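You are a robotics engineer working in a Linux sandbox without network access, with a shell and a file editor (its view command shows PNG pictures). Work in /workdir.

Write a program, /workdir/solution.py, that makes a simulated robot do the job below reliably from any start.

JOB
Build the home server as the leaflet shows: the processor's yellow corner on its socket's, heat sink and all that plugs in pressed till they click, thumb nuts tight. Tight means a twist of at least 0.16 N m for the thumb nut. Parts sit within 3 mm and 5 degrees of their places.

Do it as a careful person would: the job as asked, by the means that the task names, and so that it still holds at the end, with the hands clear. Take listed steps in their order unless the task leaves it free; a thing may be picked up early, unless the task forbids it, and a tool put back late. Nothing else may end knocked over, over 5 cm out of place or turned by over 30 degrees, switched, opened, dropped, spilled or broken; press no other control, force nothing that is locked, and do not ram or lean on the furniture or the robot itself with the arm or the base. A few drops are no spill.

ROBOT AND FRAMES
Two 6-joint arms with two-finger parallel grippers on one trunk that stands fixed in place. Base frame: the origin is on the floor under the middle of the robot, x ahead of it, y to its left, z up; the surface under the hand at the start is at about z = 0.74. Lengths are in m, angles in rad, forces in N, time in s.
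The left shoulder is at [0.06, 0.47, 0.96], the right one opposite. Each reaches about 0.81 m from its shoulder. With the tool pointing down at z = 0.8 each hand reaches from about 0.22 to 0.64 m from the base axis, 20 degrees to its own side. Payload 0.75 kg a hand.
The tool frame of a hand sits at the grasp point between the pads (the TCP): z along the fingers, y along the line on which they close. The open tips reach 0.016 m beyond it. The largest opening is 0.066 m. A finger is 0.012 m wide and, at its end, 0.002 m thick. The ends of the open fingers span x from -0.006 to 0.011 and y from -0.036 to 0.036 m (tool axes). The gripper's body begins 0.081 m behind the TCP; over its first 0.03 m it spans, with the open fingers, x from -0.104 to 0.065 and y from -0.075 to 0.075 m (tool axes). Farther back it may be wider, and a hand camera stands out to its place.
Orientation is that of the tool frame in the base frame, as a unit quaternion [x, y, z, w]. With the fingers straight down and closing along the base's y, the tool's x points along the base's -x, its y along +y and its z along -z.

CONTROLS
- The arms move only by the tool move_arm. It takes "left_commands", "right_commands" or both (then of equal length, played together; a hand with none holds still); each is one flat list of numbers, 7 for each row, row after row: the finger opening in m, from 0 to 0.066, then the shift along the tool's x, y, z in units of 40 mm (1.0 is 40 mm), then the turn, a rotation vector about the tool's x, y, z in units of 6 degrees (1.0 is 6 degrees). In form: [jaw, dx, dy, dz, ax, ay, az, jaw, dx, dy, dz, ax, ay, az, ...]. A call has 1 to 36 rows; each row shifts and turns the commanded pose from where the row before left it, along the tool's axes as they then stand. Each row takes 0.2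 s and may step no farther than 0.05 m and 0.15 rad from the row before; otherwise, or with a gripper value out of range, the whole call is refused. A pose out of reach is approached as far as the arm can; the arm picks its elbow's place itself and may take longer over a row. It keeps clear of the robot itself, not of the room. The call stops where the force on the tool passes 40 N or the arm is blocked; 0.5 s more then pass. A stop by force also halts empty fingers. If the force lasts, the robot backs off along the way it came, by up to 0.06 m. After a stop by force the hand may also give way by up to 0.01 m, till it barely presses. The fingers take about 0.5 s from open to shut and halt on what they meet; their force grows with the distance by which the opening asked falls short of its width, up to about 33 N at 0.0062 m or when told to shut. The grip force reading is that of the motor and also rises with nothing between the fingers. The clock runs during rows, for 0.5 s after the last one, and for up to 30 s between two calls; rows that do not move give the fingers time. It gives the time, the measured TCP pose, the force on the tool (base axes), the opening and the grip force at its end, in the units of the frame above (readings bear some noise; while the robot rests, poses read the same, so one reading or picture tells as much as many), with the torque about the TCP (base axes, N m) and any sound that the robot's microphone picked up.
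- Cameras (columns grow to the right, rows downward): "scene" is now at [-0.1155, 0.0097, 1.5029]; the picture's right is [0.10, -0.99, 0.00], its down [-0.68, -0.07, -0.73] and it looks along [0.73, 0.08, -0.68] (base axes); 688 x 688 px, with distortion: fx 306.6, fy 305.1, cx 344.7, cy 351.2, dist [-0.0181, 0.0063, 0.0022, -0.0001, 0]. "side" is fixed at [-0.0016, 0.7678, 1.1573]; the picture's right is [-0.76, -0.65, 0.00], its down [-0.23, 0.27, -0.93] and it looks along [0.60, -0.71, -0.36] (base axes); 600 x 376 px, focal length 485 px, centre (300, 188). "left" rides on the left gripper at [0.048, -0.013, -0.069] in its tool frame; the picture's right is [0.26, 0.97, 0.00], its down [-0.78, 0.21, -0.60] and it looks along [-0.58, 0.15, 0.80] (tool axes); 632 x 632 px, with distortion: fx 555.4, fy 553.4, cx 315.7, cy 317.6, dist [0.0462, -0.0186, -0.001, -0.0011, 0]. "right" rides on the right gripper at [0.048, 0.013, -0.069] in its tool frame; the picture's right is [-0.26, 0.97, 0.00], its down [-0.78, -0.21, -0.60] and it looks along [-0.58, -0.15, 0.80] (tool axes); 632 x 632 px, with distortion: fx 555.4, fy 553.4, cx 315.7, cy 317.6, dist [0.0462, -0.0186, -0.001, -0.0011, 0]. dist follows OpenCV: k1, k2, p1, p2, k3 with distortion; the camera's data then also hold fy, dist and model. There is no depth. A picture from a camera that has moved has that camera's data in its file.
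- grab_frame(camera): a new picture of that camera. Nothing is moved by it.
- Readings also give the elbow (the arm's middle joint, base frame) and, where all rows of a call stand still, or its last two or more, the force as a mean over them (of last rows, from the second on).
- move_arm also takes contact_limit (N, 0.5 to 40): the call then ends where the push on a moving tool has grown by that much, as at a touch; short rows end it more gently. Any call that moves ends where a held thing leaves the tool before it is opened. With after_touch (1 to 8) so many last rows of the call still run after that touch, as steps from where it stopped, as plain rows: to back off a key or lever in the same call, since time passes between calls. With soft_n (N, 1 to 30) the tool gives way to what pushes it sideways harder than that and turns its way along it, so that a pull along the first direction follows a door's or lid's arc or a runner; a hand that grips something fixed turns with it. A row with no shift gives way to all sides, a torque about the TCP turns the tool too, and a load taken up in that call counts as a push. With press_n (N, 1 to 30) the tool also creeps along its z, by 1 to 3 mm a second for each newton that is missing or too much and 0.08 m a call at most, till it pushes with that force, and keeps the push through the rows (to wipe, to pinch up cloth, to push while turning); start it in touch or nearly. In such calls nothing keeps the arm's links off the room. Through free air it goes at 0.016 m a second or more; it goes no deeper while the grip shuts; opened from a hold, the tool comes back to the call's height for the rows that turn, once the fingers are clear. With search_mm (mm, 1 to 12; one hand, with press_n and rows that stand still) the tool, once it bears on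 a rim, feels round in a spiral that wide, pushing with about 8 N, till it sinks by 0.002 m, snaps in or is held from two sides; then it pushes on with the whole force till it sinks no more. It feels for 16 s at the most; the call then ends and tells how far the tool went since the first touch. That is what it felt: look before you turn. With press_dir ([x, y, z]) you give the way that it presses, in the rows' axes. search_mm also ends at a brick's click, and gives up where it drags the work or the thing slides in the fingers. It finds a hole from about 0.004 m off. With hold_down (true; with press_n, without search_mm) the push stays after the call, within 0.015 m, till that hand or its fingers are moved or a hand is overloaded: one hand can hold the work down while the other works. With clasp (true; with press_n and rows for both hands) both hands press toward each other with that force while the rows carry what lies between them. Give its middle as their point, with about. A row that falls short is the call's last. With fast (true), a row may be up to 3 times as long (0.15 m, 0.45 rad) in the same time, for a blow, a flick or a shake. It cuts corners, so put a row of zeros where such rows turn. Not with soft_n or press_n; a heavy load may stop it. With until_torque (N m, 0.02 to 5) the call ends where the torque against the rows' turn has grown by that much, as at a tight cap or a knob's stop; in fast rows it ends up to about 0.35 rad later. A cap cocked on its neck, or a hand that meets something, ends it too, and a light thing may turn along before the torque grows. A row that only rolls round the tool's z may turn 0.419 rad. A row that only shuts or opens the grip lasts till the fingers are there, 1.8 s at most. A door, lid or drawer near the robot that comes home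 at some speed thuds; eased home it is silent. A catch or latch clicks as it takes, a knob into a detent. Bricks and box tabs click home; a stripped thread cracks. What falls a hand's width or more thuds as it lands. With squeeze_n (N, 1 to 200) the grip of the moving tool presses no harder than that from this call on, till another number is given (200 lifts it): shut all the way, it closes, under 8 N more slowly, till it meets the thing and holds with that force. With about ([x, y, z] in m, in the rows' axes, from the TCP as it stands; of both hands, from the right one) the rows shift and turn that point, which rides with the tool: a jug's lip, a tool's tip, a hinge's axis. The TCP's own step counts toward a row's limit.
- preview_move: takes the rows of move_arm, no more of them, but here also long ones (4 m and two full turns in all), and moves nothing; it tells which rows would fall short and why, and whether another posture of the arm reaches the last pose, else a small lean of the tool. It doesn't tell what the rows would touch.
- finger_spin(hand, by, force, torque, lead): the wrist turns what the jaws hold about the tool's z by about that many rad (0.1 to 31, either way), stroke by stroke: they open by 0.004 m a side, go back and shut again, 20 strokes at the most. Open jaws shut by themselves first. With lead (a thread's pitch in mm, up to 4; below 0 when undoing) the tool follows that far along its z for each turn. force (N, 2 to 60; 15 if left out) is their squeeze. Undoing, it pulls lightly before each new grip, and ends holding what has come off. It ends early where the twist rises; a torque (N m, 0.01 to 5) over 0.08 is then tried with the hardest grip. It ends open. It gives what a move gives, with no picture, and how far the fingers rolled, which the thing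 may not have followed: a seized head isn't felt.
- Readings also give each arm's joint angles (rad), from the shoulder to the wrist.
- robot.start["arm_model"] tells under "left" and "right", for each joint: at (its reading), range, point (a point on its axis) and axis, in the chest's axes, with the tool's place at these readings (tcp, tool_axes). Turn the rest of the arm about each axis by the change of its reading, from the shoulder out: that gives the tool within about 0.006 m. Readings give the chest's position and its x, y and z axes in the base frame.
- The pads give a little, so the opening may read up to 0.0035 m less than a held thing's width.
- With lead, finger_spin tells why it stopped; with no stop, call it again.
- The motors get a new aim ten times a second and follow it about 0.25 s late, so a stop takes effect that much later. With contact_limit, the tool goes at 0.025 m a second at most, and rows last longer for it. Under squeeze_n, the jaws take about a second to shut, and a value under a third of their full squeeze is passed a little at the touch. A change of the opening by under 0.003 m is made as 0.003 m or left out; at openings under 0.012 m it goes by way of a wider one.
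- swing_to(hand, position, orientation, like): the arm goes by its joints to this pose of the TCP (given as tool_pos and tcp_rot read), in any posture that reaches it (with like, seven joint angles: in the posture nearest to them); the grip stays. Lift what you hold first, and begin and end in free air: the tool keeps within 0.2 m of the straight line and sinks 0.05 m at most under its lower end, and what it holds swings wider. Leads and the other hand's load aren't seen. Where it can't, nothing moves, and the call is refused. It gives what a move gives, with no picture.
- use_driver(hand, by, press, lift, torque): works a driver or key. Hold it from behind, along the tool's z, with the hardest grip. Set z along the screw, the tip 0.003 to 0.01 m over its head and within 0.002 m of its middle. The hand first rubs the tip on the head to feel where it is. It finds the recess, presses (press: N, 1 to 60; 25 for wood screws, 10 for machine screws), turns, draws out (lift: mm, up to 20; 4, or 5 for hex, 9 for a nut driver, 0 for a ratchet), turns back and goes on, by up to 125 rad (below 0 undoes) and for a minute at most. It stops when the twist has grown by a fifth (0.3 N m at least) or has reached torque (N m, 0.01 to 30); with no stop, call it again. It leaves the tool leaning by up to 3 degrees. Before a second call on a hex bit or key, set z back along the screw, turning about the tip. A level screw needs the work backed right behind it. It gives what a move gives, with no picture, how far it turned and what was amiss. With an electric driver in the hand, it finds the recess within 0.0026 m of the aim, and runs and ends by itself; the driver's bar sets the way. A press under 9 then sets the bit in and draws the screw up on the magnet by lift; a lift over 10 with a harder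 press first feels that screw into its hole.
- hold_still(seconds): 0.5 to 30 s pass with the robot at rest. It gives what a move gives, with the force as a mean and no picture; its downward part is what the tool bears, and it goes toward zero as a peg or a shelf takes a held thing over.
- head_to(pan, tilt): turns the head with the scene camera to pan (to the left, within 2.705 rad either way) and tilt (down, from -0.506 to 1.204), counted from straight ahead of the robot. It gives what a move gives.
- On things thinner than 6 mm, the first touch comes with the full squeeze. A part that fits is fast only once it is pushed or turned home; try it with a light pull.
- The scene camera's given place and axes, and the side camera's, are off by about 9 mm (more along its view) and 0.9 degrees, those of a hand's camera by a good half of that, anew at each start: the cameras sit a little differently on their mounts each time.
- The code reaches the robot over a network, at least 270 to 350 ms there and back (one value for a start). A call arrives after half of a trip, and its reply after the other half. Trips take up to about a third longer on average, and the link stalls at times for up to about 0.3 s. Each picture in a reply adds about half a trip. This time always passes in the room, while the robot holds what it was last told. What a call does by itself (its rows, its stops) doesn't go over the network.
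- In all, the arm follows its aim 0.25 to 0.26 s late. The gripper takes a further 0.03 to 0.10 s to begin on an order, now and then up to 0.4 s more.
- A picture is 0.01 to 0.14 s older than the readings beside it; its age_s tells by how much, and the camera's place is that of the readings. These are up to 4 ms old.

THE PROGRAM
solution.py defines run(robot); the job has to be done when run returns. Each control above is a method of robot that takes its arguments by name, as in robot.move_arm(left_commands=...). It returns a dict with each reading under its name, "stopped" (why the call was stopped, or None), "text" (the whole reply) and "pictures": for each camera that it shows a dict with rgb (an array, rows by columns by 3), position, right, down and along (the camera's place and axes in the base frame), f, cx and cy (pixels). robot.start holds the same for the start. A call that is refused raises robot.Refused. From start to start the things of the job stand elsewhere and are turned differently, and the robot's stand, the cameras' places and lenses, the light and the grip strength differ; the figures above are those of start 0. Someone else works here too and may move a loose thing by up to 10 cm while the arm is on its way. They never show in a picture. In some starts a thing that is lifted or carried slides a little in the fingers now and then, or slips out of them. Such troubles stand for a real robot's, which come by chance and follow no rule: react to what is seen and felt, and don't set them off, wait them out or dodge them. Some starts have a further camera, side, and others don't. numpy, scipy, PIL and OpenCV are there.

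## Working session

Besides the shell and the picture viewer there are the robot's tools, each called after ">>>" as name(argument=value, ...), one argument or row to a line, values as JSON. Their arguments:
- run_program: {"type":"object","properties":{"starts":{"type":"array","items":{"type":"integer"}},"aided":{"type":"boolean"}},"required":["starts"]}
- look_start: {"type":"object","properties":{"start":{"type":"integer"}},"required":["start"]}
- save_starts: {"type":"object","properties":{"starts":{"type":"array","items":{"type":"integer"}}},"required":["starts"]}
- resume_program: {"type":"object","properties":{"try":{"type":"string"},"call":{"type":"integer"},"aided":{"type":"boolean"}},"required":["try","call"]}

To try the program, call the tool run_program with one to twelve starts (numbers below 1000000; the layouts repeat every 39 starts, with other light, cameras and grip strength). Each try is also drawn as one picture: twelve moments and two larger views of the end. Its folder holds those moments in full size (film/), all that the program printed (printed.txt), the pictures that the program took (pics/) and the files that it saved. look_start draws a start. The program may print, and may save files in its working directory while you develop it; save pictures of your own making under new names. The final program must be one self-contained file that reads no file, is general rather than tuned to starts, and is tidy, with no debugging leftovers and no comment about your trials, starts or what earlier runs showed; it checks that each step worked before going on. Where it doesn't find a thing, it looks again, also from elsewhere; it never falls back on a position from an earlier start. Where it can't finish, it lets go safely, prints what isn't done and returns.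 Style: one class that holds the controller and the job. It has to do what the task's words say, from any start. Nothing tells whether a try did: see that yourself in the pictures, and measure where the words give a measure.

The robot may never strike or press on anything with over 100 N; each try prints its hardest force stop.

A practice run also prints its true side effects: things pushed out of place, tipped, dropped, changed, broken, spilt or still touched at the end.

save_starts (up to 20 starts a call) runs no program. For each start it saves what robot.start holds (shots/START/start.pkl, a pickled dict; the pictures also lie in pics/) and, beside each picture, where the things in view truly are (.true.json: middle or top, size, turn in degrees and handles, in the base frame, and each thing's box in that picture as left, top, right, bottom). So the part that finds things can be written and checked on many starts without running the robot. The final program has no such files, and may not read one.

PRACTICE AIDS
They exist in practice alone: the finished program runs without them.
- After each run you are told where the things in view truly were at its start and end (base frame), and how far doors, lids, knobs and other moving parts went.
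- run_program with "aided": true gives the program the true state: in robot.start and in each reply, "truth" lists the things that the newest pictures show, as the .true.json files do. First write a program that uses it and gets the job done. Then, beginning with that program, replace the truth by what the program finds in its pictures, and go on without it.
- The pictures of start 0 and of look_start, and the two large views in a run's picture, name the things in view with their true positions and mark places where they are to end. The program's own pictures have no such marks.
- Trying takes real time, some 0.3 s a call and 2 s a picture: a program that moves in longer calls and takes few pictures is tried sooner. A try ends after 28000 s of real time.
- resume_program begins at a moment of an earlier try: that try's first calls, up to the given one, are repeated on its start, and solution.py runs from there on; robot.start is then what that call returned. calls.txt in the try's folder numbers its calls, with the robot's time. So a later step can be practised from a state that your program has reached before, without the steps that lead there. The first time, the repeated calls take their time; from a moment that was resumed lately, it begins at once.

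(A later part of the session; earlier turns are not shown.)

```bash
cd /workdir && cat src/40_vision.py
```

```text
# ---------------------------------------------------------------- seeing

def camera_pose(pic):
    u, _, vt = np.linalg.svd(np.c_[pic["right"], pic["down"], pic["along"]])
    return frame(pic["position"], u @ vt)


def pixels(pic, points):
    """Where points, given in the camera's frame, show in its picture."""
    depth = np.maximum(points[..., 2], 1e-3)
    x, y = np.clip(points[..., 0] / depth, -2, 2), np.clip(points[..., 1] / depth, -2, 2)
    k1, k2, p1, p2, k3 = pic.get("dist", np.zeros(5))
    r2 = np.minimum(x * x + y * y, 2.5)
    gain = 1 + r2 * (k1 + r2 * (k2 + r2 * k3))
    u = x * gain + 2 * p1 * x * y + p2 * (r2 + 2 * x * x)
    v = y * gain + p1 * (r2 + 2 * y * y) + 2 * p2 * x * y
    return np.stack([pic["f"] * u + pic["cx"], pic.get("fy", pic["f"]) * v + pic["cy"]], -1)


def sight_lines(pic, uv):
    lens = np.array([[pic["f"], 0, pic["cx"]], [0, pic.get("fy", pic["f"]), pic["cy"]], [0, 0, 1]])
    flat = cv2.undistortPoints(np.asarray(uv, float).reshape(-1, 1, 2), lens,
                               np.asarray(pic.get("dist", np.zeros(5)), float)).reshape(-1, 2)
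    return np.c_[flat, np.ones(len(flat))]


def finger_mask(pic, eye, gap):
    """Is 1 where the fingers show in a hand's picture; eye is the camera's pose in the tool's frame."""
    mask = np.zeros(pic["rgb"].shape[:2], np.uint8)
    for sign, sections in itertools.product(SIGNS, (FINGER[:2], FINGER[1:])):
        corners = [(x, sign * (gap / MM / 2 + t), z) for z, *sizes in sections for x in sizes[:2] for t in sizes[2:]]
        corners = carry(inv(eye), np.array(corners) * MM)
        share = np.linspace(0, 1, 9)[:, None, None, None]
        points = (corners[:, None] * share + corners * (1 - share)).reshape(-1, 3)
        points = points[points[:, 2] > 0.003]
        cv2.fillConvexPoly(mask, cv2.convexHull(pixels(pic, points).astype(np.int32)), 1)
    return mask


def solid(blocks, spacing=2.5):
    """A rigid model of boxes and upright rods, with points along the edges that are to be matched."""
    low, high = bounds(blocks)
    model = {"low": low, "high": high, "round": np.array([b["round"] for b in blocks]),
             "colour": np.array([b["colour"] for b in blocks], float),
             "trust": np.array([b["trust"] for b in blocks], float), "shade": np.array([b["shade"] for b in blocks]),
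             "spacing": spacing}
    size = (model["high"] - model["low"]) / MM
    which, share, along = [], [], []
    for k in np.flatnonzero(model["trust"] > 0):
        if model["round"][k]:
            count = max(10, int(np.pi * size[k, 0] / spacing))
            a = np.arange(count) * 2 * np.pi / count
            for level in (0, 1):
                which.append(np.full(count, k))
                share.append(np.c_[0.5 + 0.5 * np.cos(a), 0.5 + 0.5 * np.sin(a), np.full(count, level)])
                along.append(np.c_[-np.sin(a), np.cos(a), np.zeros(count)])
            continue
        for axis in range(3):
            count = int(size[k, axis] / spacing / (1 + size[k, axis] / 150) + 0.4)
            for corner in ((0, 0), (0, 1), (1, 0), (1, 1)) if count else ():
                row = np.insert(np.tile(np.array(corner, float), (count, 1)), axis,
                                (np.arange(count) + 0.5) / count, 1)
                which.append(np.full(count, k))
                share.append(row)
                along.append(np.tile(np.eye(3)[axis], (count, 1)))
    model["edges"] = [np.concatenate(part) for part in (which, share, along)] if which else None
    return model


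def trace(scene, lines):
    """Depth and colour of what the sight lines meet first; scene lists (model, its pose in the camera)."""
    depth = np.full(len(lines), np.inf)
    colour = np.tile(np.array(TABLE, float), (len(lines), 1))
    for model, pose in scene:
        eye = inv(pose)[:3, 3].astype(np.float32)
        way = (lines @ pose[:3, :3]).astype(np.float32)
        way[np.abs(way) < 1e-7] = 1e-7
        ends = (np.stack([model["low"].min(0), model["high"].max(0)])[:, None] - eye) / way
        some = np.flatnonzero(ends.min(0).max(1) < ends.max(0).min(1))
        if not len(some):
            continue
        way = way[some]
        low, high = (model["low"] - eye).astype(np.float32), (model["high"] - eye).astype(np.float32)
        enter, leave = [], []
        for axis in range(3):
            a, b = low[:, axis] / way[:, axis, None], high[:, axis] / way[:, axis, None]
            enter.append(np.minimum(a, b))
            leave.append(np.maximum(a, b))
        side_in, side_out = np.maximum(enter[0], enter[1]), np.minimum(leave[0], leave[1])
        rods = model["round"]
        if rods.any():
            middle, radius = (low[rods, :2] + high[rods, :2]) / 2, (high[rods, 0] - low[rods, 0]) / 2
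            square = (way[:, :2] ** 2).sum(1)[:, None]
            miss = way[:, :1] * middle[:, 1] - way[:, 1:2] * middle[:, 0]
            room = radius ** 2 * square - miss ** 2
            half, nearest = np.sqrt(np.maximum(room, 0)) / square, way[:, :2] @ middle.T / square
            side_in[:, rods], side_out[:, rods] = np.where(room > 0, nearest - half, np.inf), nearest + half
        first = np.maximum(side_in, enter[2])
        first[(first >= np.minimum(side_out, leave[2])) | (first < 0.005)] = np.inf
        k = first.argmin(1)
        rows = np.arange(len(k))
        front = first[rows, k] < depth[some]
        from_above = (enter[2][rows, k] >= side_in[rows, k]) & (way[:, 2] < 0)
        depth[some[front]] = first[rows, k][front]
        colour[some[front]] = (model["colour"][k] * np.where(from_above, 1.0, model["shade"][k])[:, None])[front]
    return depth, colour


def outline(pic, model, pose, others=(), most=900):
    """The model's edge points that should show, each with its normal and the colour step across it."""
    which, share, along = model["edges"]
    eye = inv(pose)[:3, 3]
    for k in np.flatnonzero(model["round"] & (model["trust"] > 0)):
        size = model["high"][k] - model["low"][k]
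        count = int(size[2] / MM / model["spacing"] / 1.5)
        away = eye[:2] - (model["low"][k, :2] + size[:2] / 2)
        if count and norm(away) > size[0]:
            for side in (-1, 1):
                a = np.arctan2(away[1], away[0]) + side * np.arccos(size[0] / 2 / norm(away))
                rim = np.tile([0.5 + 0.5 * np.cos(a), 0.5 + 0.5 * np.sin(a)], (count, 1))
                which = np.r_[which, np.full(count, k)]
                share = np.r_[share, np.c_[rim, (np.arange(count) + 0.5) / count]]
                along = np.r_[along, np.tile([0.0, 0.0, 1.0], (count, 1))]
    points = model["low"][which] + share * (model["high"] - model["low"])[which]
    seen = carry(pose, points)
    uv = pixels(pic, seen)
    height, width = pic["rgb"].shape[:2]
    keep = (seen[:, 2] > 0.02) & (uv > 4).all(1) & (uv[:, 0] < width - 5) & (uv[:, 1] < height - 5)
    if "hidden" in pic:
        at = np.clip(uv.astype(int), 0, [width - 1, height - 1])
        keep &= pic["hidden"][at[:, 1], at[:, 0]] == 0
    keep = np.flatnonzero(keep)
    if len(keep) > 3 * most:
        keep = keep[np.random.default_rng(0).permutation(len(keep))[:3 * most]]
    which, share, points, seen, uv = which[keep], share[keep], points[keep], seen[keep], uv[keep]
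    step = pixels(pic, seen + 1e-4 * along[keep] @ pose[:3, :3].T) - uv
    normal = np.c_[step[:, 1], -step[:, 0]] / np.maximum(np.linalg.norm(step, axis=1), 1e-9)[:, None]
    line, aside = seen / seen[:, 2:], np.c_[normal / pic["f"], np.zeros(len(uv))]
    scene = [(model, pose), *others]
    depth, colour = trace(scene, np.r_[line - 1.3 * aside, line + 1.3 * aside])
    depth, colour = depth.reshape(2, -1), colour.reshape(2, -1, 3)
    gap = (depth - seen[:, 2]) / seen[:, 2]
    change = colour[1] - colour[0]
    shiny = np.isnan(change[:, 0])
    strength = np.where(shiny, 60, np.linalg.norm(np.nan_to_num(change), axis=1))
    free = trace(scene, line)[0] > seen[:, 2] * 0.994
    good = np.flatnonzero(free & (gap.min(0) > -0.03) & (np.abs(gap).min(0) < 0.05) & (strength > 15))
    weight = model["trust"][which] * np.minimum(strength / 60, 1) * np.where(share[:, 2] == 1, 1, 0.5)
    return {"points": points[good], "normal": normal[good], "uv": uv[good], "shiny": shiny[good],
            "change": np.nan_to_num(change[good]) / strength[good, None], "weight": weight[good],
            "line": 27 * which[good] + ((share[good] > 0.01).astype(int) + (share[good] > 0.99)) @ [9, 3, 1]}


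def smooth(pic, blur):
    """The picture, blurred and brought to a common brightness."""
    key = ("smooth", blur)
    if key not in pic:
        image = cv2.GaussianBlur(pic["rgb"].astype(np.float32), (0, 0), blur)
        pic[key] = image * (170 / max(float(np.percentile(image[::8, ::8], 92)), 40))
    return pic[key]


def edge_response(steps, edges):
    """How well colour steps (edges by places by 3) agree with those that the model expects."""
    size = np.linalg.norm(steps, axis=-1)
    agree = (steps * edges["change"][:, None]).sum(-1)
    agree = agree - 0.4 * np.sqrt(np.maximum(size ** 2 - agree ** 2, 0))
    return np.maximum(np.where(edges["shiny"][:, None], 0.8 * size, agree), 0)


def candidates(pic, edges, reach, blur):
    """Offsets along each normal at which the picture has a fitting edge, and their worth (0 to 1)."""
    ticks = np.arange(-reach - 2, reach + 3, dtype=np.float32)
    at = (edges["uv"][:, None] + ticks[None, :, None] * edges["normal"][:, None]).astype(np.float32)
    tangent = (edges["normal"][:, None, ::-1] * [1, -1]).astype(np.float32)
    image = smooth(pic, blur)
    values = sum(cv2.remap(image, at + k * tangent, None, cv2.INTER_LINEAR, borderMode=cv2.BORDER_REPLICATE)
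                 for k in (-1.5, 0, 1.5)) / 3
    response = edge_response((values[:, 2:] - values[:, :-2]) / 2, edges)
    before, here, after = response[:, :-2], response[:, 1:-1], response[:, 2:]
    peak = (here > before) & (here >= after)
    offset = ticks[2:-2] + np.where(peak, (after - before) / np.maximum(4 * here - 2 * before - 2 * after, 1e-6), 0)
    return offset, peak * here ** 2 / (here ** 2 + (4.0 / max(blur, 1)) ** 2)


def pixel_rates(pic, pose, edges):
    """How far each edge point moves along its normal for a small twist of the model in its own frame."""
    seen = carry(pose, edges["points"])
    n = edges["normal"] * pic["f"] / seen[:, 2:]
    push = np.c_[n, -(n * seen[:, :2]).sum(1) / seen[:, 2]] @ pose[:3, :3]
    return np.c_[push, np.cross(edges["points"], push)]


def fit(pic, model, pose, doubt, others=(), reaches=(8, 4, 2)):
    """Draws a model onto the picture's edges from a guess whose errors have the covariance doubt.

    The points of one edge share that edge's error, so a long edge counts little more than a short one.
    Gives the pose in the camera, the information that the picture holds on it, and the share of edges found."""
    guess, belief = pose, np.linalg.inv(doubt)
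    found = {"pose": pose, "info": np.zeros((6, 6)), "share": 0.0, "count": 0}
    for reach in reaches:
        edges = outline(pic, model, pose, others)
        if len(edges["uv"]) < 8:
            return found
        offset, worth = candidates(pic, edges, reach + 1, 0.8 if reach < 6 else 1.3)
        rates = pixel_rates(pic, pose, edges)
        drift, move = untwist(inv(guess) @ pose), np.zeros(6)
        shared = 0.25 ** 2 + (0.15 * MM * pic["f"] / carry(pose, edges["points"])[:, 2]) ** 2
        for spread in np.geomspace(max(reach / 2, 0.7), max(reach / 6, 0.6), 6):
            near = worth * np.exp(-0.5 * ((offset - (rates @ move)[:, None]) / spread) ** 2)
            total = near.sum(1)
            aim = (near * offset).sum(1) / np.maximum(total, 1e-9)
            weight = edges["weight"] * total / (total + 0.25) / (1.5 * spread) ** 2
            weight /= 1 + shared * np.bincount(edges["line"], weight)[edges["line"]]
            info = rates.T @ (weight[:, None] * rates)
            move = np.linalg.solve(info + belief, rates.T @ (weight * aim) - belief @ drift)
        pose = pose @ twist(move)
        hit = (worth * (np.abs(offset - (rates @ move)[:, None]) < 1.2)).max(1)
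        found = {"pose": pose, "info": info, "count": float(hit @ edges["weight"]), "edges": edges, "hit": hit,
                 "share": float(hit @ edges["weight"] / edges["weight"].sum())}
    return found


def gradients(pic, blur):
    key = ("gradients", blur)
    if key not in pic:
        image = smooth(pic, blur)
        pic[key] = np.stack([cv2.Sobel(image, -1, *order, ksize=3) / 8 for order in ((1, 0), (0, 1))], 2)
    return pic[key]


def agreement(pic, edges, uv, blur):
    """The share of edges found with the edge points put at uv (edges by guesses by 2), for each guess."""
    height, width = pic["rgb"].shape[:2]
    at = np.clip(np.rint(uv).astype(np.int32), 0, [width - 1, height - 1])
    both = gradients(pic, blur)[at[..., 1], at[..., 0]]
    normal = edges["normal"].astype(np.float32)[:, None, :, None]
    across = both[:, :, 0] * normal[:, :, 0] + both[:, :, 1] * normal[:, :, 1]
    lengthwise = both[:, :, 0] * normal[:, :, 1] - both[:, :, 1] * normal[:, :, 0]
    response = np.maximum(edge_response(across, edges) - 0.7 * np.linalg.norm(lengthwise, axis=-1), 0)
    return edges["weight"] @ (response / (response + 8.0 / blur)) / edges["weight"].sum()


def seek(pic, model, pose, doubt, others=(), tries=2500, keep=3):
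    """Like fit, for a guess that may be many pixels off: tries poses drawn from the doubt and fits the best."""
    edges = outline(pic, model, pose, others)
    if len(edges["uv"]) < 8:
        return fit(pic, model, pose, doubt, others)
    random = np.random.default_rng(1)
    few = random.permutation(len(edges["uv"]))[:140]
    edges = {key: value[few] for key, value in edges.items()}
    root = np.linalg.cholesky(doubt)
    base = pixels(pic, carry(pose, edges["points"]))
    rates = np.stack([pixels(pic, carry(pose @ twist(0.05 * column), edges["points"])) - base
                      for column in root.T], 1) / 0.05
    spread = np.sqrt((rates ** 2).sum(1).mean())
    if spread < 2.5:
        return fit(pic, model, pose, doubt, others)
    draws, shrink = random.standard_normal((tries, 6)) * 1.15, 1.0
    draws[0] = 0
    for blur in [b for b in (6.0, 3.5) if b < spread / 2.5] + [2.0]:
        score = agreement(pic, edges, base[:, None] + np.einsum("gk,ekc->egc", draws, rates), blur)
        best = draws[np.argsort(0.002 * (draws ** 2).sum(1) - score)[:25]]
        shrink = min(shrink * 0.6, 1.5 * blur / spread)
        draws = np.repeat(best, tries // 50, 0) + shrink * random.standard_normal((25 * (tries // 50), 6))
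        draws[:25] = best
    starts = []
    for draw in best:
        if len(starts) < keep and all(np.abs(np.einsum("k,ekc->ec", draw - s, rates)).mean() > 2.5 for s in starts):
            starts.append(draw)
    fits = [fit(pic, model, pose @ twist(root @ draw), doubt, others, (8, 3)) for draw in starts]
    winner = max(fits, key=lambda found: found["share"])
    return fit(pic, model, winner["pose"], doubt, others, (3, 2))
```

```bash
cd /workdir && cat src/50_class.py
```

```text
# ---------------------------------------------------------------- the controller and the job

STIFFNESS = np.array([43.0, 265.0, 227.0, 78.0, 37.0, 10.4])
SAG = np.array([0.0, -0.012, -0.006, 0.0, -0.008, 0.0])
SLACK = np.array([0.008, 0.022, 0.016, 0.004, 0.0, 0.008])
STICKY = np.array([True] * 3 + [False] * 3)
FICKLE = np.array([0.002, 0.004, 0.004])
STEADY = np.array([0.0006, 0.0008, 0.001, 0.002, 0.002, 0.002])
OPEN = 0.066


class Trouble(Exception):
    """A step did not work out."""


class ServerBuilder:
    """Keeps a joint estimate of the arms' errors and of all the things' poses, and does the job by it."""

    def __init__(self, robot):
        self.robot = robot
        start = robot.start
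        self.chain = {side: chain_of(start["arm_model"][side], np.array(start["chest position"])) for side in SIDES}
        self.angles, self.gap, self.force = {}, {}, {}
        self.note(start)
        self.trend = {side: np.zeros(6) for side in SIDES}
        self.slack = {side: SLACK.copy() for side in SIDES}
        self.sag = {side: SAG.copy() for side in SIDES}
        self.asked = dict(self.angles)
        self.aim = {side: self.angles[side] + SAG for side in SIDES}
        self.jaw = {side: OPEN for side in SIDES}
        self.held = {side: None for side in SIDES}
        self.mounts = {side: [inv(self.tool_read(side)) @ camera_pose(start["pictures"][side])] for side in SIDES}
        names = [f"{side} {what}" for side in SIDES for what in ("joints", "play", "camera")]
        names += ["scene camera", *SHAPES]
        self.index = {name: slice(6 * k, 6 * k + 6) for k, name in enumerate(names)}
        self.cov = np.zeros((6 * len(names), 6 * len(names)))
        self.value, self.parent = {}, {}
        for side in SIDES:
            self.believe(f"{side} joints", np.zeros(6), np.eye(6) * (1.8 * DEG) ** 2)
            self.believe(f"{side} play", np.zeros(6), np.eye(6) * 0.0006 ** 2)
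            self.believe(f"{side} camera", self.mounts[side][0], spread_of((5, 5, 5, 0.6, 0.6, 0.6)), side)
        self.nested, self.fitted = set(), set()
        self.cache, self.bound = {}, {}
        self.heard = ""

    # ------------------------------------------------------------ what is known

    def believe(self, name, value, doubt, parent=None):
        """Starts anew on one entry of the estimate."""
        at = self.index[name]
        self.value[name], self.parent[name] = value, parent
        self.cov[at, :] = self.cov[:, at] = 0
        self.cov[at, at] = doubt

    def loosen(self, name, doubt):
        self.cov[self.index[name], self.index[name]] += doubt

    def true_angles(self, side):
        return self.angles[side] + self.value[f"{side} joints"] + self.value[f"{side} play"]

    def tool_read(self, side):
        return forward(self.chain[side], self.angles[side])

    def where(self, name):
        """The pose of a hand, a camera or a thing in the base frame."""
        if name is None:
            return np.eye(4)
        if name in SIDES:
            return forward(self.chain[name], self.true_angles(name))
        return self.where(self.parent[name]) @ self.value[name]

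    def rates(self, name):
        """How that pose twists, in its own frame, with the estimate's errors."""
        rates = np.zeros((6, len(self.cov)))
        if name in SIDES:
            own = np.kron(np.eye(2), self.where(name)[:3, :3].T) @ jacobian(self.chain[name], self.true_angles(name))
            rates[:, self.index[f"{name} joints"]] = rates[:, self.index[f"{name} play"]] = own
        elif name is not None:
            rates = adjoint(inv(self.value[name])) @ self.rates(self.parent[name])
            rates[:, self.index[name]] += np.eye(6)
        return rates

    def relative(self, name, base):
        pose = inv(self.where(base)) @ self.where(name)
        return pose, self.rates(name) - adjoint(inv(pose)) @ self.rates(base)

    def rests_on(self, name, parent, doubt):
        """Notes that a thing, where it now is, has passed to another support."""
        pose, rates = self.relative(name, parent)
        at, shared = self.index[name], rates @ self.cov
        self.cov[at, :], self.cov[:, at] = shared, shared.T
        self.cov[at, at] = shared @ rates.T + doubt
        self.value[name], self.parent[name] = pose, parent
        self.nested.discard(name)

    def things(self):
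        return [name for name in SHAPES if name in self.value]

    def model(self, name):
        """A thing's edge model, with the parts that sit in their places on it."""
        riders = tuple((part, part in self.fitted) for part in PARTS
                       if part in self.nested and self.parent[part] == name)
        if (name, riders) not in self.cache:
            blocks = list(SHAPES[name])
            for part, fitted in riders:
                blocks += moved(SHAPES[part], PARTS[part]["seat" if fitted else "home"])
            self.cache[name, riders] = solid(blocks, 1.2 if name in PARTS else 2.5)
        return self.cache[name, riders]

    def obstacles(self, ignore=()):
        """Points on all the things that stand about."""
        clouds = []
        for name in self.things():
            if name not in ignore and self.parent[name] not in SIDES:
                if name not in self.cache:
                    self.cache[name] = skin(SHAPES[name])
                clouds.append(carry(self.where(name), self.cache[name]))
        return np.concatenate(clouds) if clouds else np.zeros((0, 3))

    # ------------------------------------------------------------ looking

    def look(self, camera):
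        pic = dict(self.robot.grab_frame(camera=camera)["pictures"][camera])
        pic["camera"] = f"{camera} camera"
        if camera == "scene":
            self.believe("scene camera", camera_pose(pic), spread_of((7, 7, 12, 0.8, 0.8, 0.8)))
            return pic
        self.mounts[camera].append(inv(self.tool_read(camera)) @ camera_pose(pic))
        first = self.mounts[camera][0]
        mount = first @ twist(np.median([untwist(inv(first) @ other) for other in self.mounts[camera]], 0))
        self.angles[camera] = self.refined(camera, (camera_pose(pic) @ inv(mount))[:3, 3])
        blur = self.cov[self.index[pic["camera"]], self.index[pic["camera"]]][:3, :3].trace() ** 0.5
        size = 2 * int(7 + 3 * blur / MM) + 1
        pic["hidden"] = cv2.dilate(finger_mask(pic, self.value[pic["camera"]], self.gap[camera]),
                                   cv2.getStructuringElement(cv2.MORPH_ELLIPSE, (size, size)))
        return pic

    def surroundings(self, pic, name):
        """The models of all else that may hide a thing or stand behind it, with their poses in the camera."""
        camera = inv(self.where(pic["camera"]))
        others = [(self.model(thing), camera @ self.where(thing)) for thing in self.things()
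                  if thing not in (name, "clear cover") and thing not in self.nested]
        if name in self.nested:
            self.nested.remove(name)
            others = self.surroundings(pic, name)
            self.nested.add(name)
            return others
        return others + [(solid(hand_blocks(side, self.gap[side])), camera @ self.where(side))
                         for side in SIDES if pic["camera"] != f"{side} camera"]

    def match(self, pic, name, extra=0.0):
        """Fits a thing's model to a picture, starting from the estimate; extra widens the search."""
        pose, rates = self.relative(name, pic["camera"])
        doubt = rates @ self.cov @ rates.T + spread_of((0.12, 0.12, 0.12, 0.04, 0.04, 0.04)) + extra
        found = seek(pic, self.model(name), pose, doubt, self.surroundings(pic, name))
        return {**found, "name": name, "extra": extra, "doubt": doubt, "rates": rates,
                "move": untwist(inv(pose) @ found["pose"])}

    def accept(self, found):
        """Takes a fit into the estimate."""
        self.loosen(found["name"], found["extra"])
        belief = np.linalg.inv(found["doubt"])
        gain = self.cov @ found["rates"].T @ belief
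        left = np.linalg.inv(belief + found["info"])
        self.cov -= gain @ (found["doubt"] - left) @ gain.T
        self.cov = (self.cov + self.cov.T) / 2
        step = gain @ found["move"]
        for name, value in self.value.items():
            part = step[self.index[name]]
            self.value[name] = value @ twist(part) if value.ndim == 2 else value + part

    def see(self, pic, name, widths=(0.0,), least=0.4, enough=0.6):
        """Looks for a thing near where it is thought to be, ever more widely; tells whether it was there."""
        best = None
        for extra in widths:
            found = self.match(pic, name, extra)
            if found["count"] >= 12 and found["share"] >= (least if best is None else best["share"] + 0.08):
                best = found
                if found["share"] >= enough:
                    break
        if best is not None:
            self.accept(best)
        return best is not None

    # ------------------------------------------------------------ moving

    def refined(self, side, place):
        """The joint readings, which are coarse, mended to agree with the tool's place as read."""
        rates = jacobian(self.chain[side], self.angles[side])[:3]
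        miss = place - self.tool_read(side)[:3, 3]
        return self.angles[side] + rates.T @ np.linalg.solve(rates @ rates.T + 0.04 ** 2 * np.eye(3), miss)

    def note(self, reply):
        for side in SIDES:
            self.angles[side] = np.array(reply[f"{side}_joint angles"])[JOINTS]
            self.angles[side] = self.refined(side, np.array(reply[f"{side}_tool_pos"]))
            self.gap[side] = reply[f"{side}_finger_gap"]
            self.force[side] = np.array(reply[f"{side}_force"])

    def call(self, control, **arguments):
        before = dict(self.angles)
        reply = getattr(self.robot, control)(**arguments)
        self.note(reply)
        self.heard += str(reply.get("heard") or "")
        for side in SIDES:
            travel = norm(self.angles[side] - before[side])
            self.believe(f"{side} play", np.zeros(6), np.eye(6) * 0.0006 ** 2)
            self.loosen(f"{side} joints", np.eye(6) * min(travel, 1.0) * 0.0003 ** 2)
        return reply

    def solve(self, side, pose):
        """The readings at which the tool truly is at pose, or None."""
        angles = inverse(self.chain[side], pose)
        return None if angles is None else angles - self.value[f"{side} joints"]

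    def play(self, aims, step=0.035, still=1, **options):
        """Leads the arms' commands through lists of joint angles, in rows of at most step (m)."""
        tracks = {side: [self.aim[side]] for side in aims}
        for stage in zip(*aims.values()):
            count = 1
            for side, aim in zip(aims, stage):
                span = tracks[side][-1] + np.linspace(0, 1, 4)[:, None] * (aim - tracks[side][-1])
                moves = [apart(b, a) for a, b in itertools.pairwise(forward(self.chain[side], q) for q in span)]
                longest = max(max(norm(move[:3]) / step, norm(move[3:]) / min(0.125, 6 * step)) for move in moves)
                count = max(count, int(3 * longest) + 1)
            for side, aim in zip(aims, stage):
                tracks[side] += list(np.linspace(tracks[side][-1], aim, count + 1)[1:])
        rows = {}
        for side, track in tracks.items():
            track += track[-1:] * still
            poses = [forward(self.chain[side], angles) for angles in track]
            rows[side] = [np.r_[self.jaw[side], untwist(inv(a) @ b) / ([0.04] * 3 + [6 * DEG] * 3)]
                          for a, b in itertools.pairwise(poses)]
        total = len(rows[side])
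        for first in range(0, total, 36):
            reply = self.call("move_arm", **options, **{f"{side}_commands": np.ravel(part[first:first + 36]).tolist()
                                                        for side, part in rows.items()})
            for side, track in tracks.items():
                self.aim[side] = track[min(first + 36, total)]
                if reply["stopped"]:
                    self.aim[side] = self.angles[side] + self.sag[side]
            if reply["stopped"]:
                break
        return reply

    def lead(self, side, angles):
        """By how much the commands must run ahead of the joints; the shoulder rubs more as the arm reaches out."""
        reach = norm((forward(self.chain[side], angles)[:3, 3] - self.chain[side]["point"][1])[:2])
        return self.trend[side] * self.slack[side] / 2 * [1, 0.25 + reach / 0.6, 1, 1, 1, 1]

    def aims_for(self, side, postures):
        """Commands that bring the joints to these readings in turn, in spite of their friction."""
        aims, last = [], np.where(STICKY, self.angles[side], self.asked[side])
        for posture in postures:
            moving = np.abs(posture - last) > STEADY
            self.trend[side] = np.where(moving, np.sign(posture - last), self.trend[side])
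            last = np.where(moving | ~STICKY, posture, last)
            aims.append(last + self.sag[side] + self.lead(side, last))
        self.asked[side] = last
        return aims

    def drive(self, postures, free=True, **options):
        """Moves the arms through lists of readings; moves that end free of any touch teach sag and friction."""
        before, trends = dict(self.angles), dict(self.trend)
        reply = self.play({side: self.aims_for(side, path) for side, path in postures.items()}, **options)
        for side in postures if free and not reply["stopped"] else ():
            near = norm(self.asked[side] - before[side]) < 0.15
            beyond = (self.angles[side] - self.asked[side]) * self.trend[side]
            turned = near & STICKY & (trends[side] * self.trend[side] < 0)
            self.slack[side] = np.clip(self.slack[side] - 0.6 * turned * beyond, 0, 2.2 * SLACK)
            sag = self.aim[side] - self.angles[side] - self.lead(side, self.angles[side])
            self.sag[side] = self.sag[side] + np.where(STICKY, 1, 0.4 if near else 0.8) * (sag - self.sag[side])
        return reply

    def learn_friction(self, side):
        """Rocks the big joints to and fro in free air."""
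        posture = self.angles[side]
        for way in (1, -1, 1, -1):
            self.drive({side: [posture - way * 0.012 * STICKY]}, still=2)

    def straight(self, side, goal, start=None):
        """The readings along a straight line to goal, or None."""
        start = self.where(side) if start is None else start
        count = int(max(norm(apart(goal, start)[:3]) / 0.012, norm(apart(goal, start)[3:]) / 0.1)) + 1
        path = [self.solve(side, between(start, goal, k / count)) for k in range(1, count + 1)]
        return None if any(angles is None for angles in path) else path

    def glide(self, side, goal, step=0.015, **options):
        path = self.straight(side, goal)
        if path is None:
            raise Trouble(f"the {side} hand cannot reach that far")
        return self.drive({side: path}, step=step, **options)

    def posture_for(self, side, goal, point, height=1.0 * MM, lean=0.9 * DEG):
        """Readings that put a point of the tool at its place in the pose goal, sparing the joints that stick."""
        scale = np.array([0.5 * MM, 0.5 * MM, height, lean, lean, 0.5 * DEG])
        tool = self.where(side)
        miss = apart(goal @ frame(point), tool @ frame(point)) / scale
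        rates = adjoint(frame(-tool[:3, :3] @ point)) @ jacobian(self.chain[side], self.true_angles(side))
        rates /= scale[:, None]
        options = []
        for big in itertools.product((0, 1), repeat=3):
            used = rates * np.r_[big, 1, 1, 1]
            step = np.linalg.solve(used.T @ used + 30 * np.eye(6), used.T @ miss)
            risk = big * FICKLE * np.where(step[:3] * self.trend[side][:3] > 0, 0.35, 1)
            options.append((norm(miss - rates @ step) ** 2 + ((rates[:, :3] * risk) ** 2).sum(), step))
        return self.angles[side] + min(options, key=lambda option: option[0])[1]

    def settle(self, side, goal, point=(0, 0, 0), within=1.0 * MM, height=1.5 * MM, tries=4):
        """Brings a point of the tool to its place in the pose goal, in free air."""
        for _ in range(tries):
            miss = apart(goal @ frame(point), self.where(side) @ frame(point))
            if norm(miss[:2]) < within and abs(miss[2]) < height and norm(miss[3:]) < 1.3 * DEG:
                return
            self.drive({side: [self.posture_for(side, goal, point, height)]}, step=0.012, still=2)

    def bear(self, side, goal, point, forces, guided=False, **options):
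        """Leads the tool to goal and has its point push with each force in turn, by winding up the joints."""
        aim = self.aims_for(side, [self.posture_for(side, goal, point, *(2 * MM, 0.2 * DEG)[:2 * guided])])[0]
        rates = jacobian(self.chain[side], self.true_angles(side))
        aims = [aim + rates.T @ np.r_[force, np.cross(goal[:3, :3] @ point, force)] / STIFFNESS for force in forces]
        return self.play({side: aims}, **{"step": 0.012, "still": 2, **options})

    def relax(self, side):
        """Takes the load off a hand where it is."""
        self.trend[side], self.asked[side] = np.zeros(6), self.angles[side]
        self.play({side: [self.angles[side] + self.sag[side]]}, step=0.02)

    def set_jaw(self, side, opening, **options):
        self.jaw[side] = float(np.clip(opening, 0, OPEN))
        return self.call("move_arm", **{f"{side}_commands": [self.jaw[side], 0, 0, 0, 0, 0, 0]}, **options)

    def clearance(self, side, points, gap=None):
        """A function that gives the room round the hand and what it holds, at a pose of the tool."""
        hand = bounds(hand_blocks(side, max(self.gap[side], self.jaw[side]) if gap is None else gap))
        load = self.held[side]
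        if load is None:
            return lambda pose: room_around(hand, pose, points)
        boxes, grasp = bounds(SHAPES[load]), self.value[load]
        return lambda pose: min(room_around(hand, pose, points), room_around(boxes, pose @ grasp, points))

    def in_way_of(self, side):
        """Points on all that a hand must keep clear of: the things, the other hand and its load."""
        blocks, load = hand_blocks(other(side), max(self.gap[other(side)], 0.02)), self.held[other(side)]
        clouds = [self.obstacles(), carry(self.where(other(side)), skin(blocks, 15))]
        return np.concatenate(clouds + ([carry(self.where(load), skin(SHAPES[load]))] if load else []))

    def lifted(self, side, pose, height):
        """Readings that raise the tool from pose to height, drawing it towards its shoulder where they must."""
        inward = self.chain[side]["point"][1] - pose[:3, 3]
        inward *= [1, 1, 0] / np.hypot(*inward[:2])
        path, drawn = [], 0.0
        for rise in np.arange(height - pose[2, 3], 0, -0.015)[::-1]:
            while drawn < 0.2:
                angles = self.solve(side, shifted(pose, UP * rise + inward * drawn))
                if angles is not None:
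                    path.append(angles)
                    break
                drawn += 0.002
        return path

    def lift(self, side, by, step=0.015):
        tool = self.where(side)
        return self.drive({side: self.lifted(side, tool, tool[2, 3] + by)}, step=step)

    def travel(self, side, goal):
        """Takes the tool to a pose in free air, over whatever stands in between."""
        end = self.solve(side, goal)
        if end is None:
            raise Trouble(f"the {side} hand cannot reach that far")
        room, start = self.clearance(side, self.in_way_of(side)), self.where(side)
        needed = room(start), room(goal)
        routes = []
        for height in (0, *np.arange(min(start[2, 3], goal[2, 3]) + 0.03, TABLE_Z + 0.4, 0.03)):
            up, down = self.lifted(side, start, height), self.lifted(side, goal, height)[::-1]
            route = up + up[-1:] + down[:1] + down + [end]
            worst = 0.0
            for a, b in itertools.pairwise([self.angles[side], *route]):
                for angles in np.linspace(a, b, int(np.abs((b - a) * [1, 1, 1, 0.5, 0.5, 0.25]).max() / 0.025) + 2)[1:]:
                    pose = forward(self.chain[side], angles + self.value[f"{side} joints"])
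                    wanted = min(0.028, *(least - 0.003 + 0.4 * norm(apart(pose, near) * [1, 1, 0, 0.1, 0.1, 0.1])
                                          for least, near in zip(needed, (start, goal))))
                    worst = max(worst, (wanted - room(pose)) / max(wanted, 0.01))
            routes.append((worst + 0.002 * len(routes), route))
            if worst < 0.1:
                break
        self.risk, route = min(routes, key=lambda option: option[0])
        if self.risk > 0.85:
            raise Trouble(f"the {side} hand has no clear way")
        last = route[-2] if len(route) > 1 else self.angles[side]
        route.insert(-1, end + (last - end) * min(1, 0.03 / max(norm(last - end), 1e-6)))
        reply = self.drive({side: route}, step=0.025 if self.held[side] else 0.04, still=2)
        if reply["stopped"]:
            raise Trouble(f"the {side} hand was stopped on its way")

    def park(self, side):
        self.travel(side, frame((0.36, 0.36 if side == "left" else -0.36, TABLE_Z + 0.31), DOWN))

    def view_of(self, side, target, distance, heading, tilt):
        """The tool's pose at which its camera has target in the clear upper part of its picture."""
        axes = rot("z", heading) @ rot("y", -tilt) @ DOWN
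        eye = self.value[f"{side} camera"]
        return frame(target - axes @ carry(eye, np.array([0, -0.28, 0.96]) * distance), axes)

    def vantage(self, side, target, distance, heading=None, tilt=0.0):
        """Takes a hand to where its camera sees target, as nearly from the asked direction as it can."""
        away = target - self.chain[side]["point"][1]
        heading = np.arctan2(away[1], away[0]) if heading is None else heading
        room = self.clearance(side, self.in_way_of(side))
        ways = itertools.product(np.arange(-180, 180, 15) * DEG, np.arange(-10, 51, 10) * DEG, (1, 1.2, 1.45))
        for turn, lean, farther in sorted(ways, key=lambda w: abs(w[0]) + 2 * abs(w[1] - tilt) + 2 * w[2]):
            pose = self.view_of(side, target, distance * farther, heading + turn, lean)
            angles = self.solve(side, pose)
            if angles is not None and ease_of(self.chain[side], angles) > 0.15 and room(pose) >= 0.03:
                self.travel(side, pose)
                return True
        return False
```

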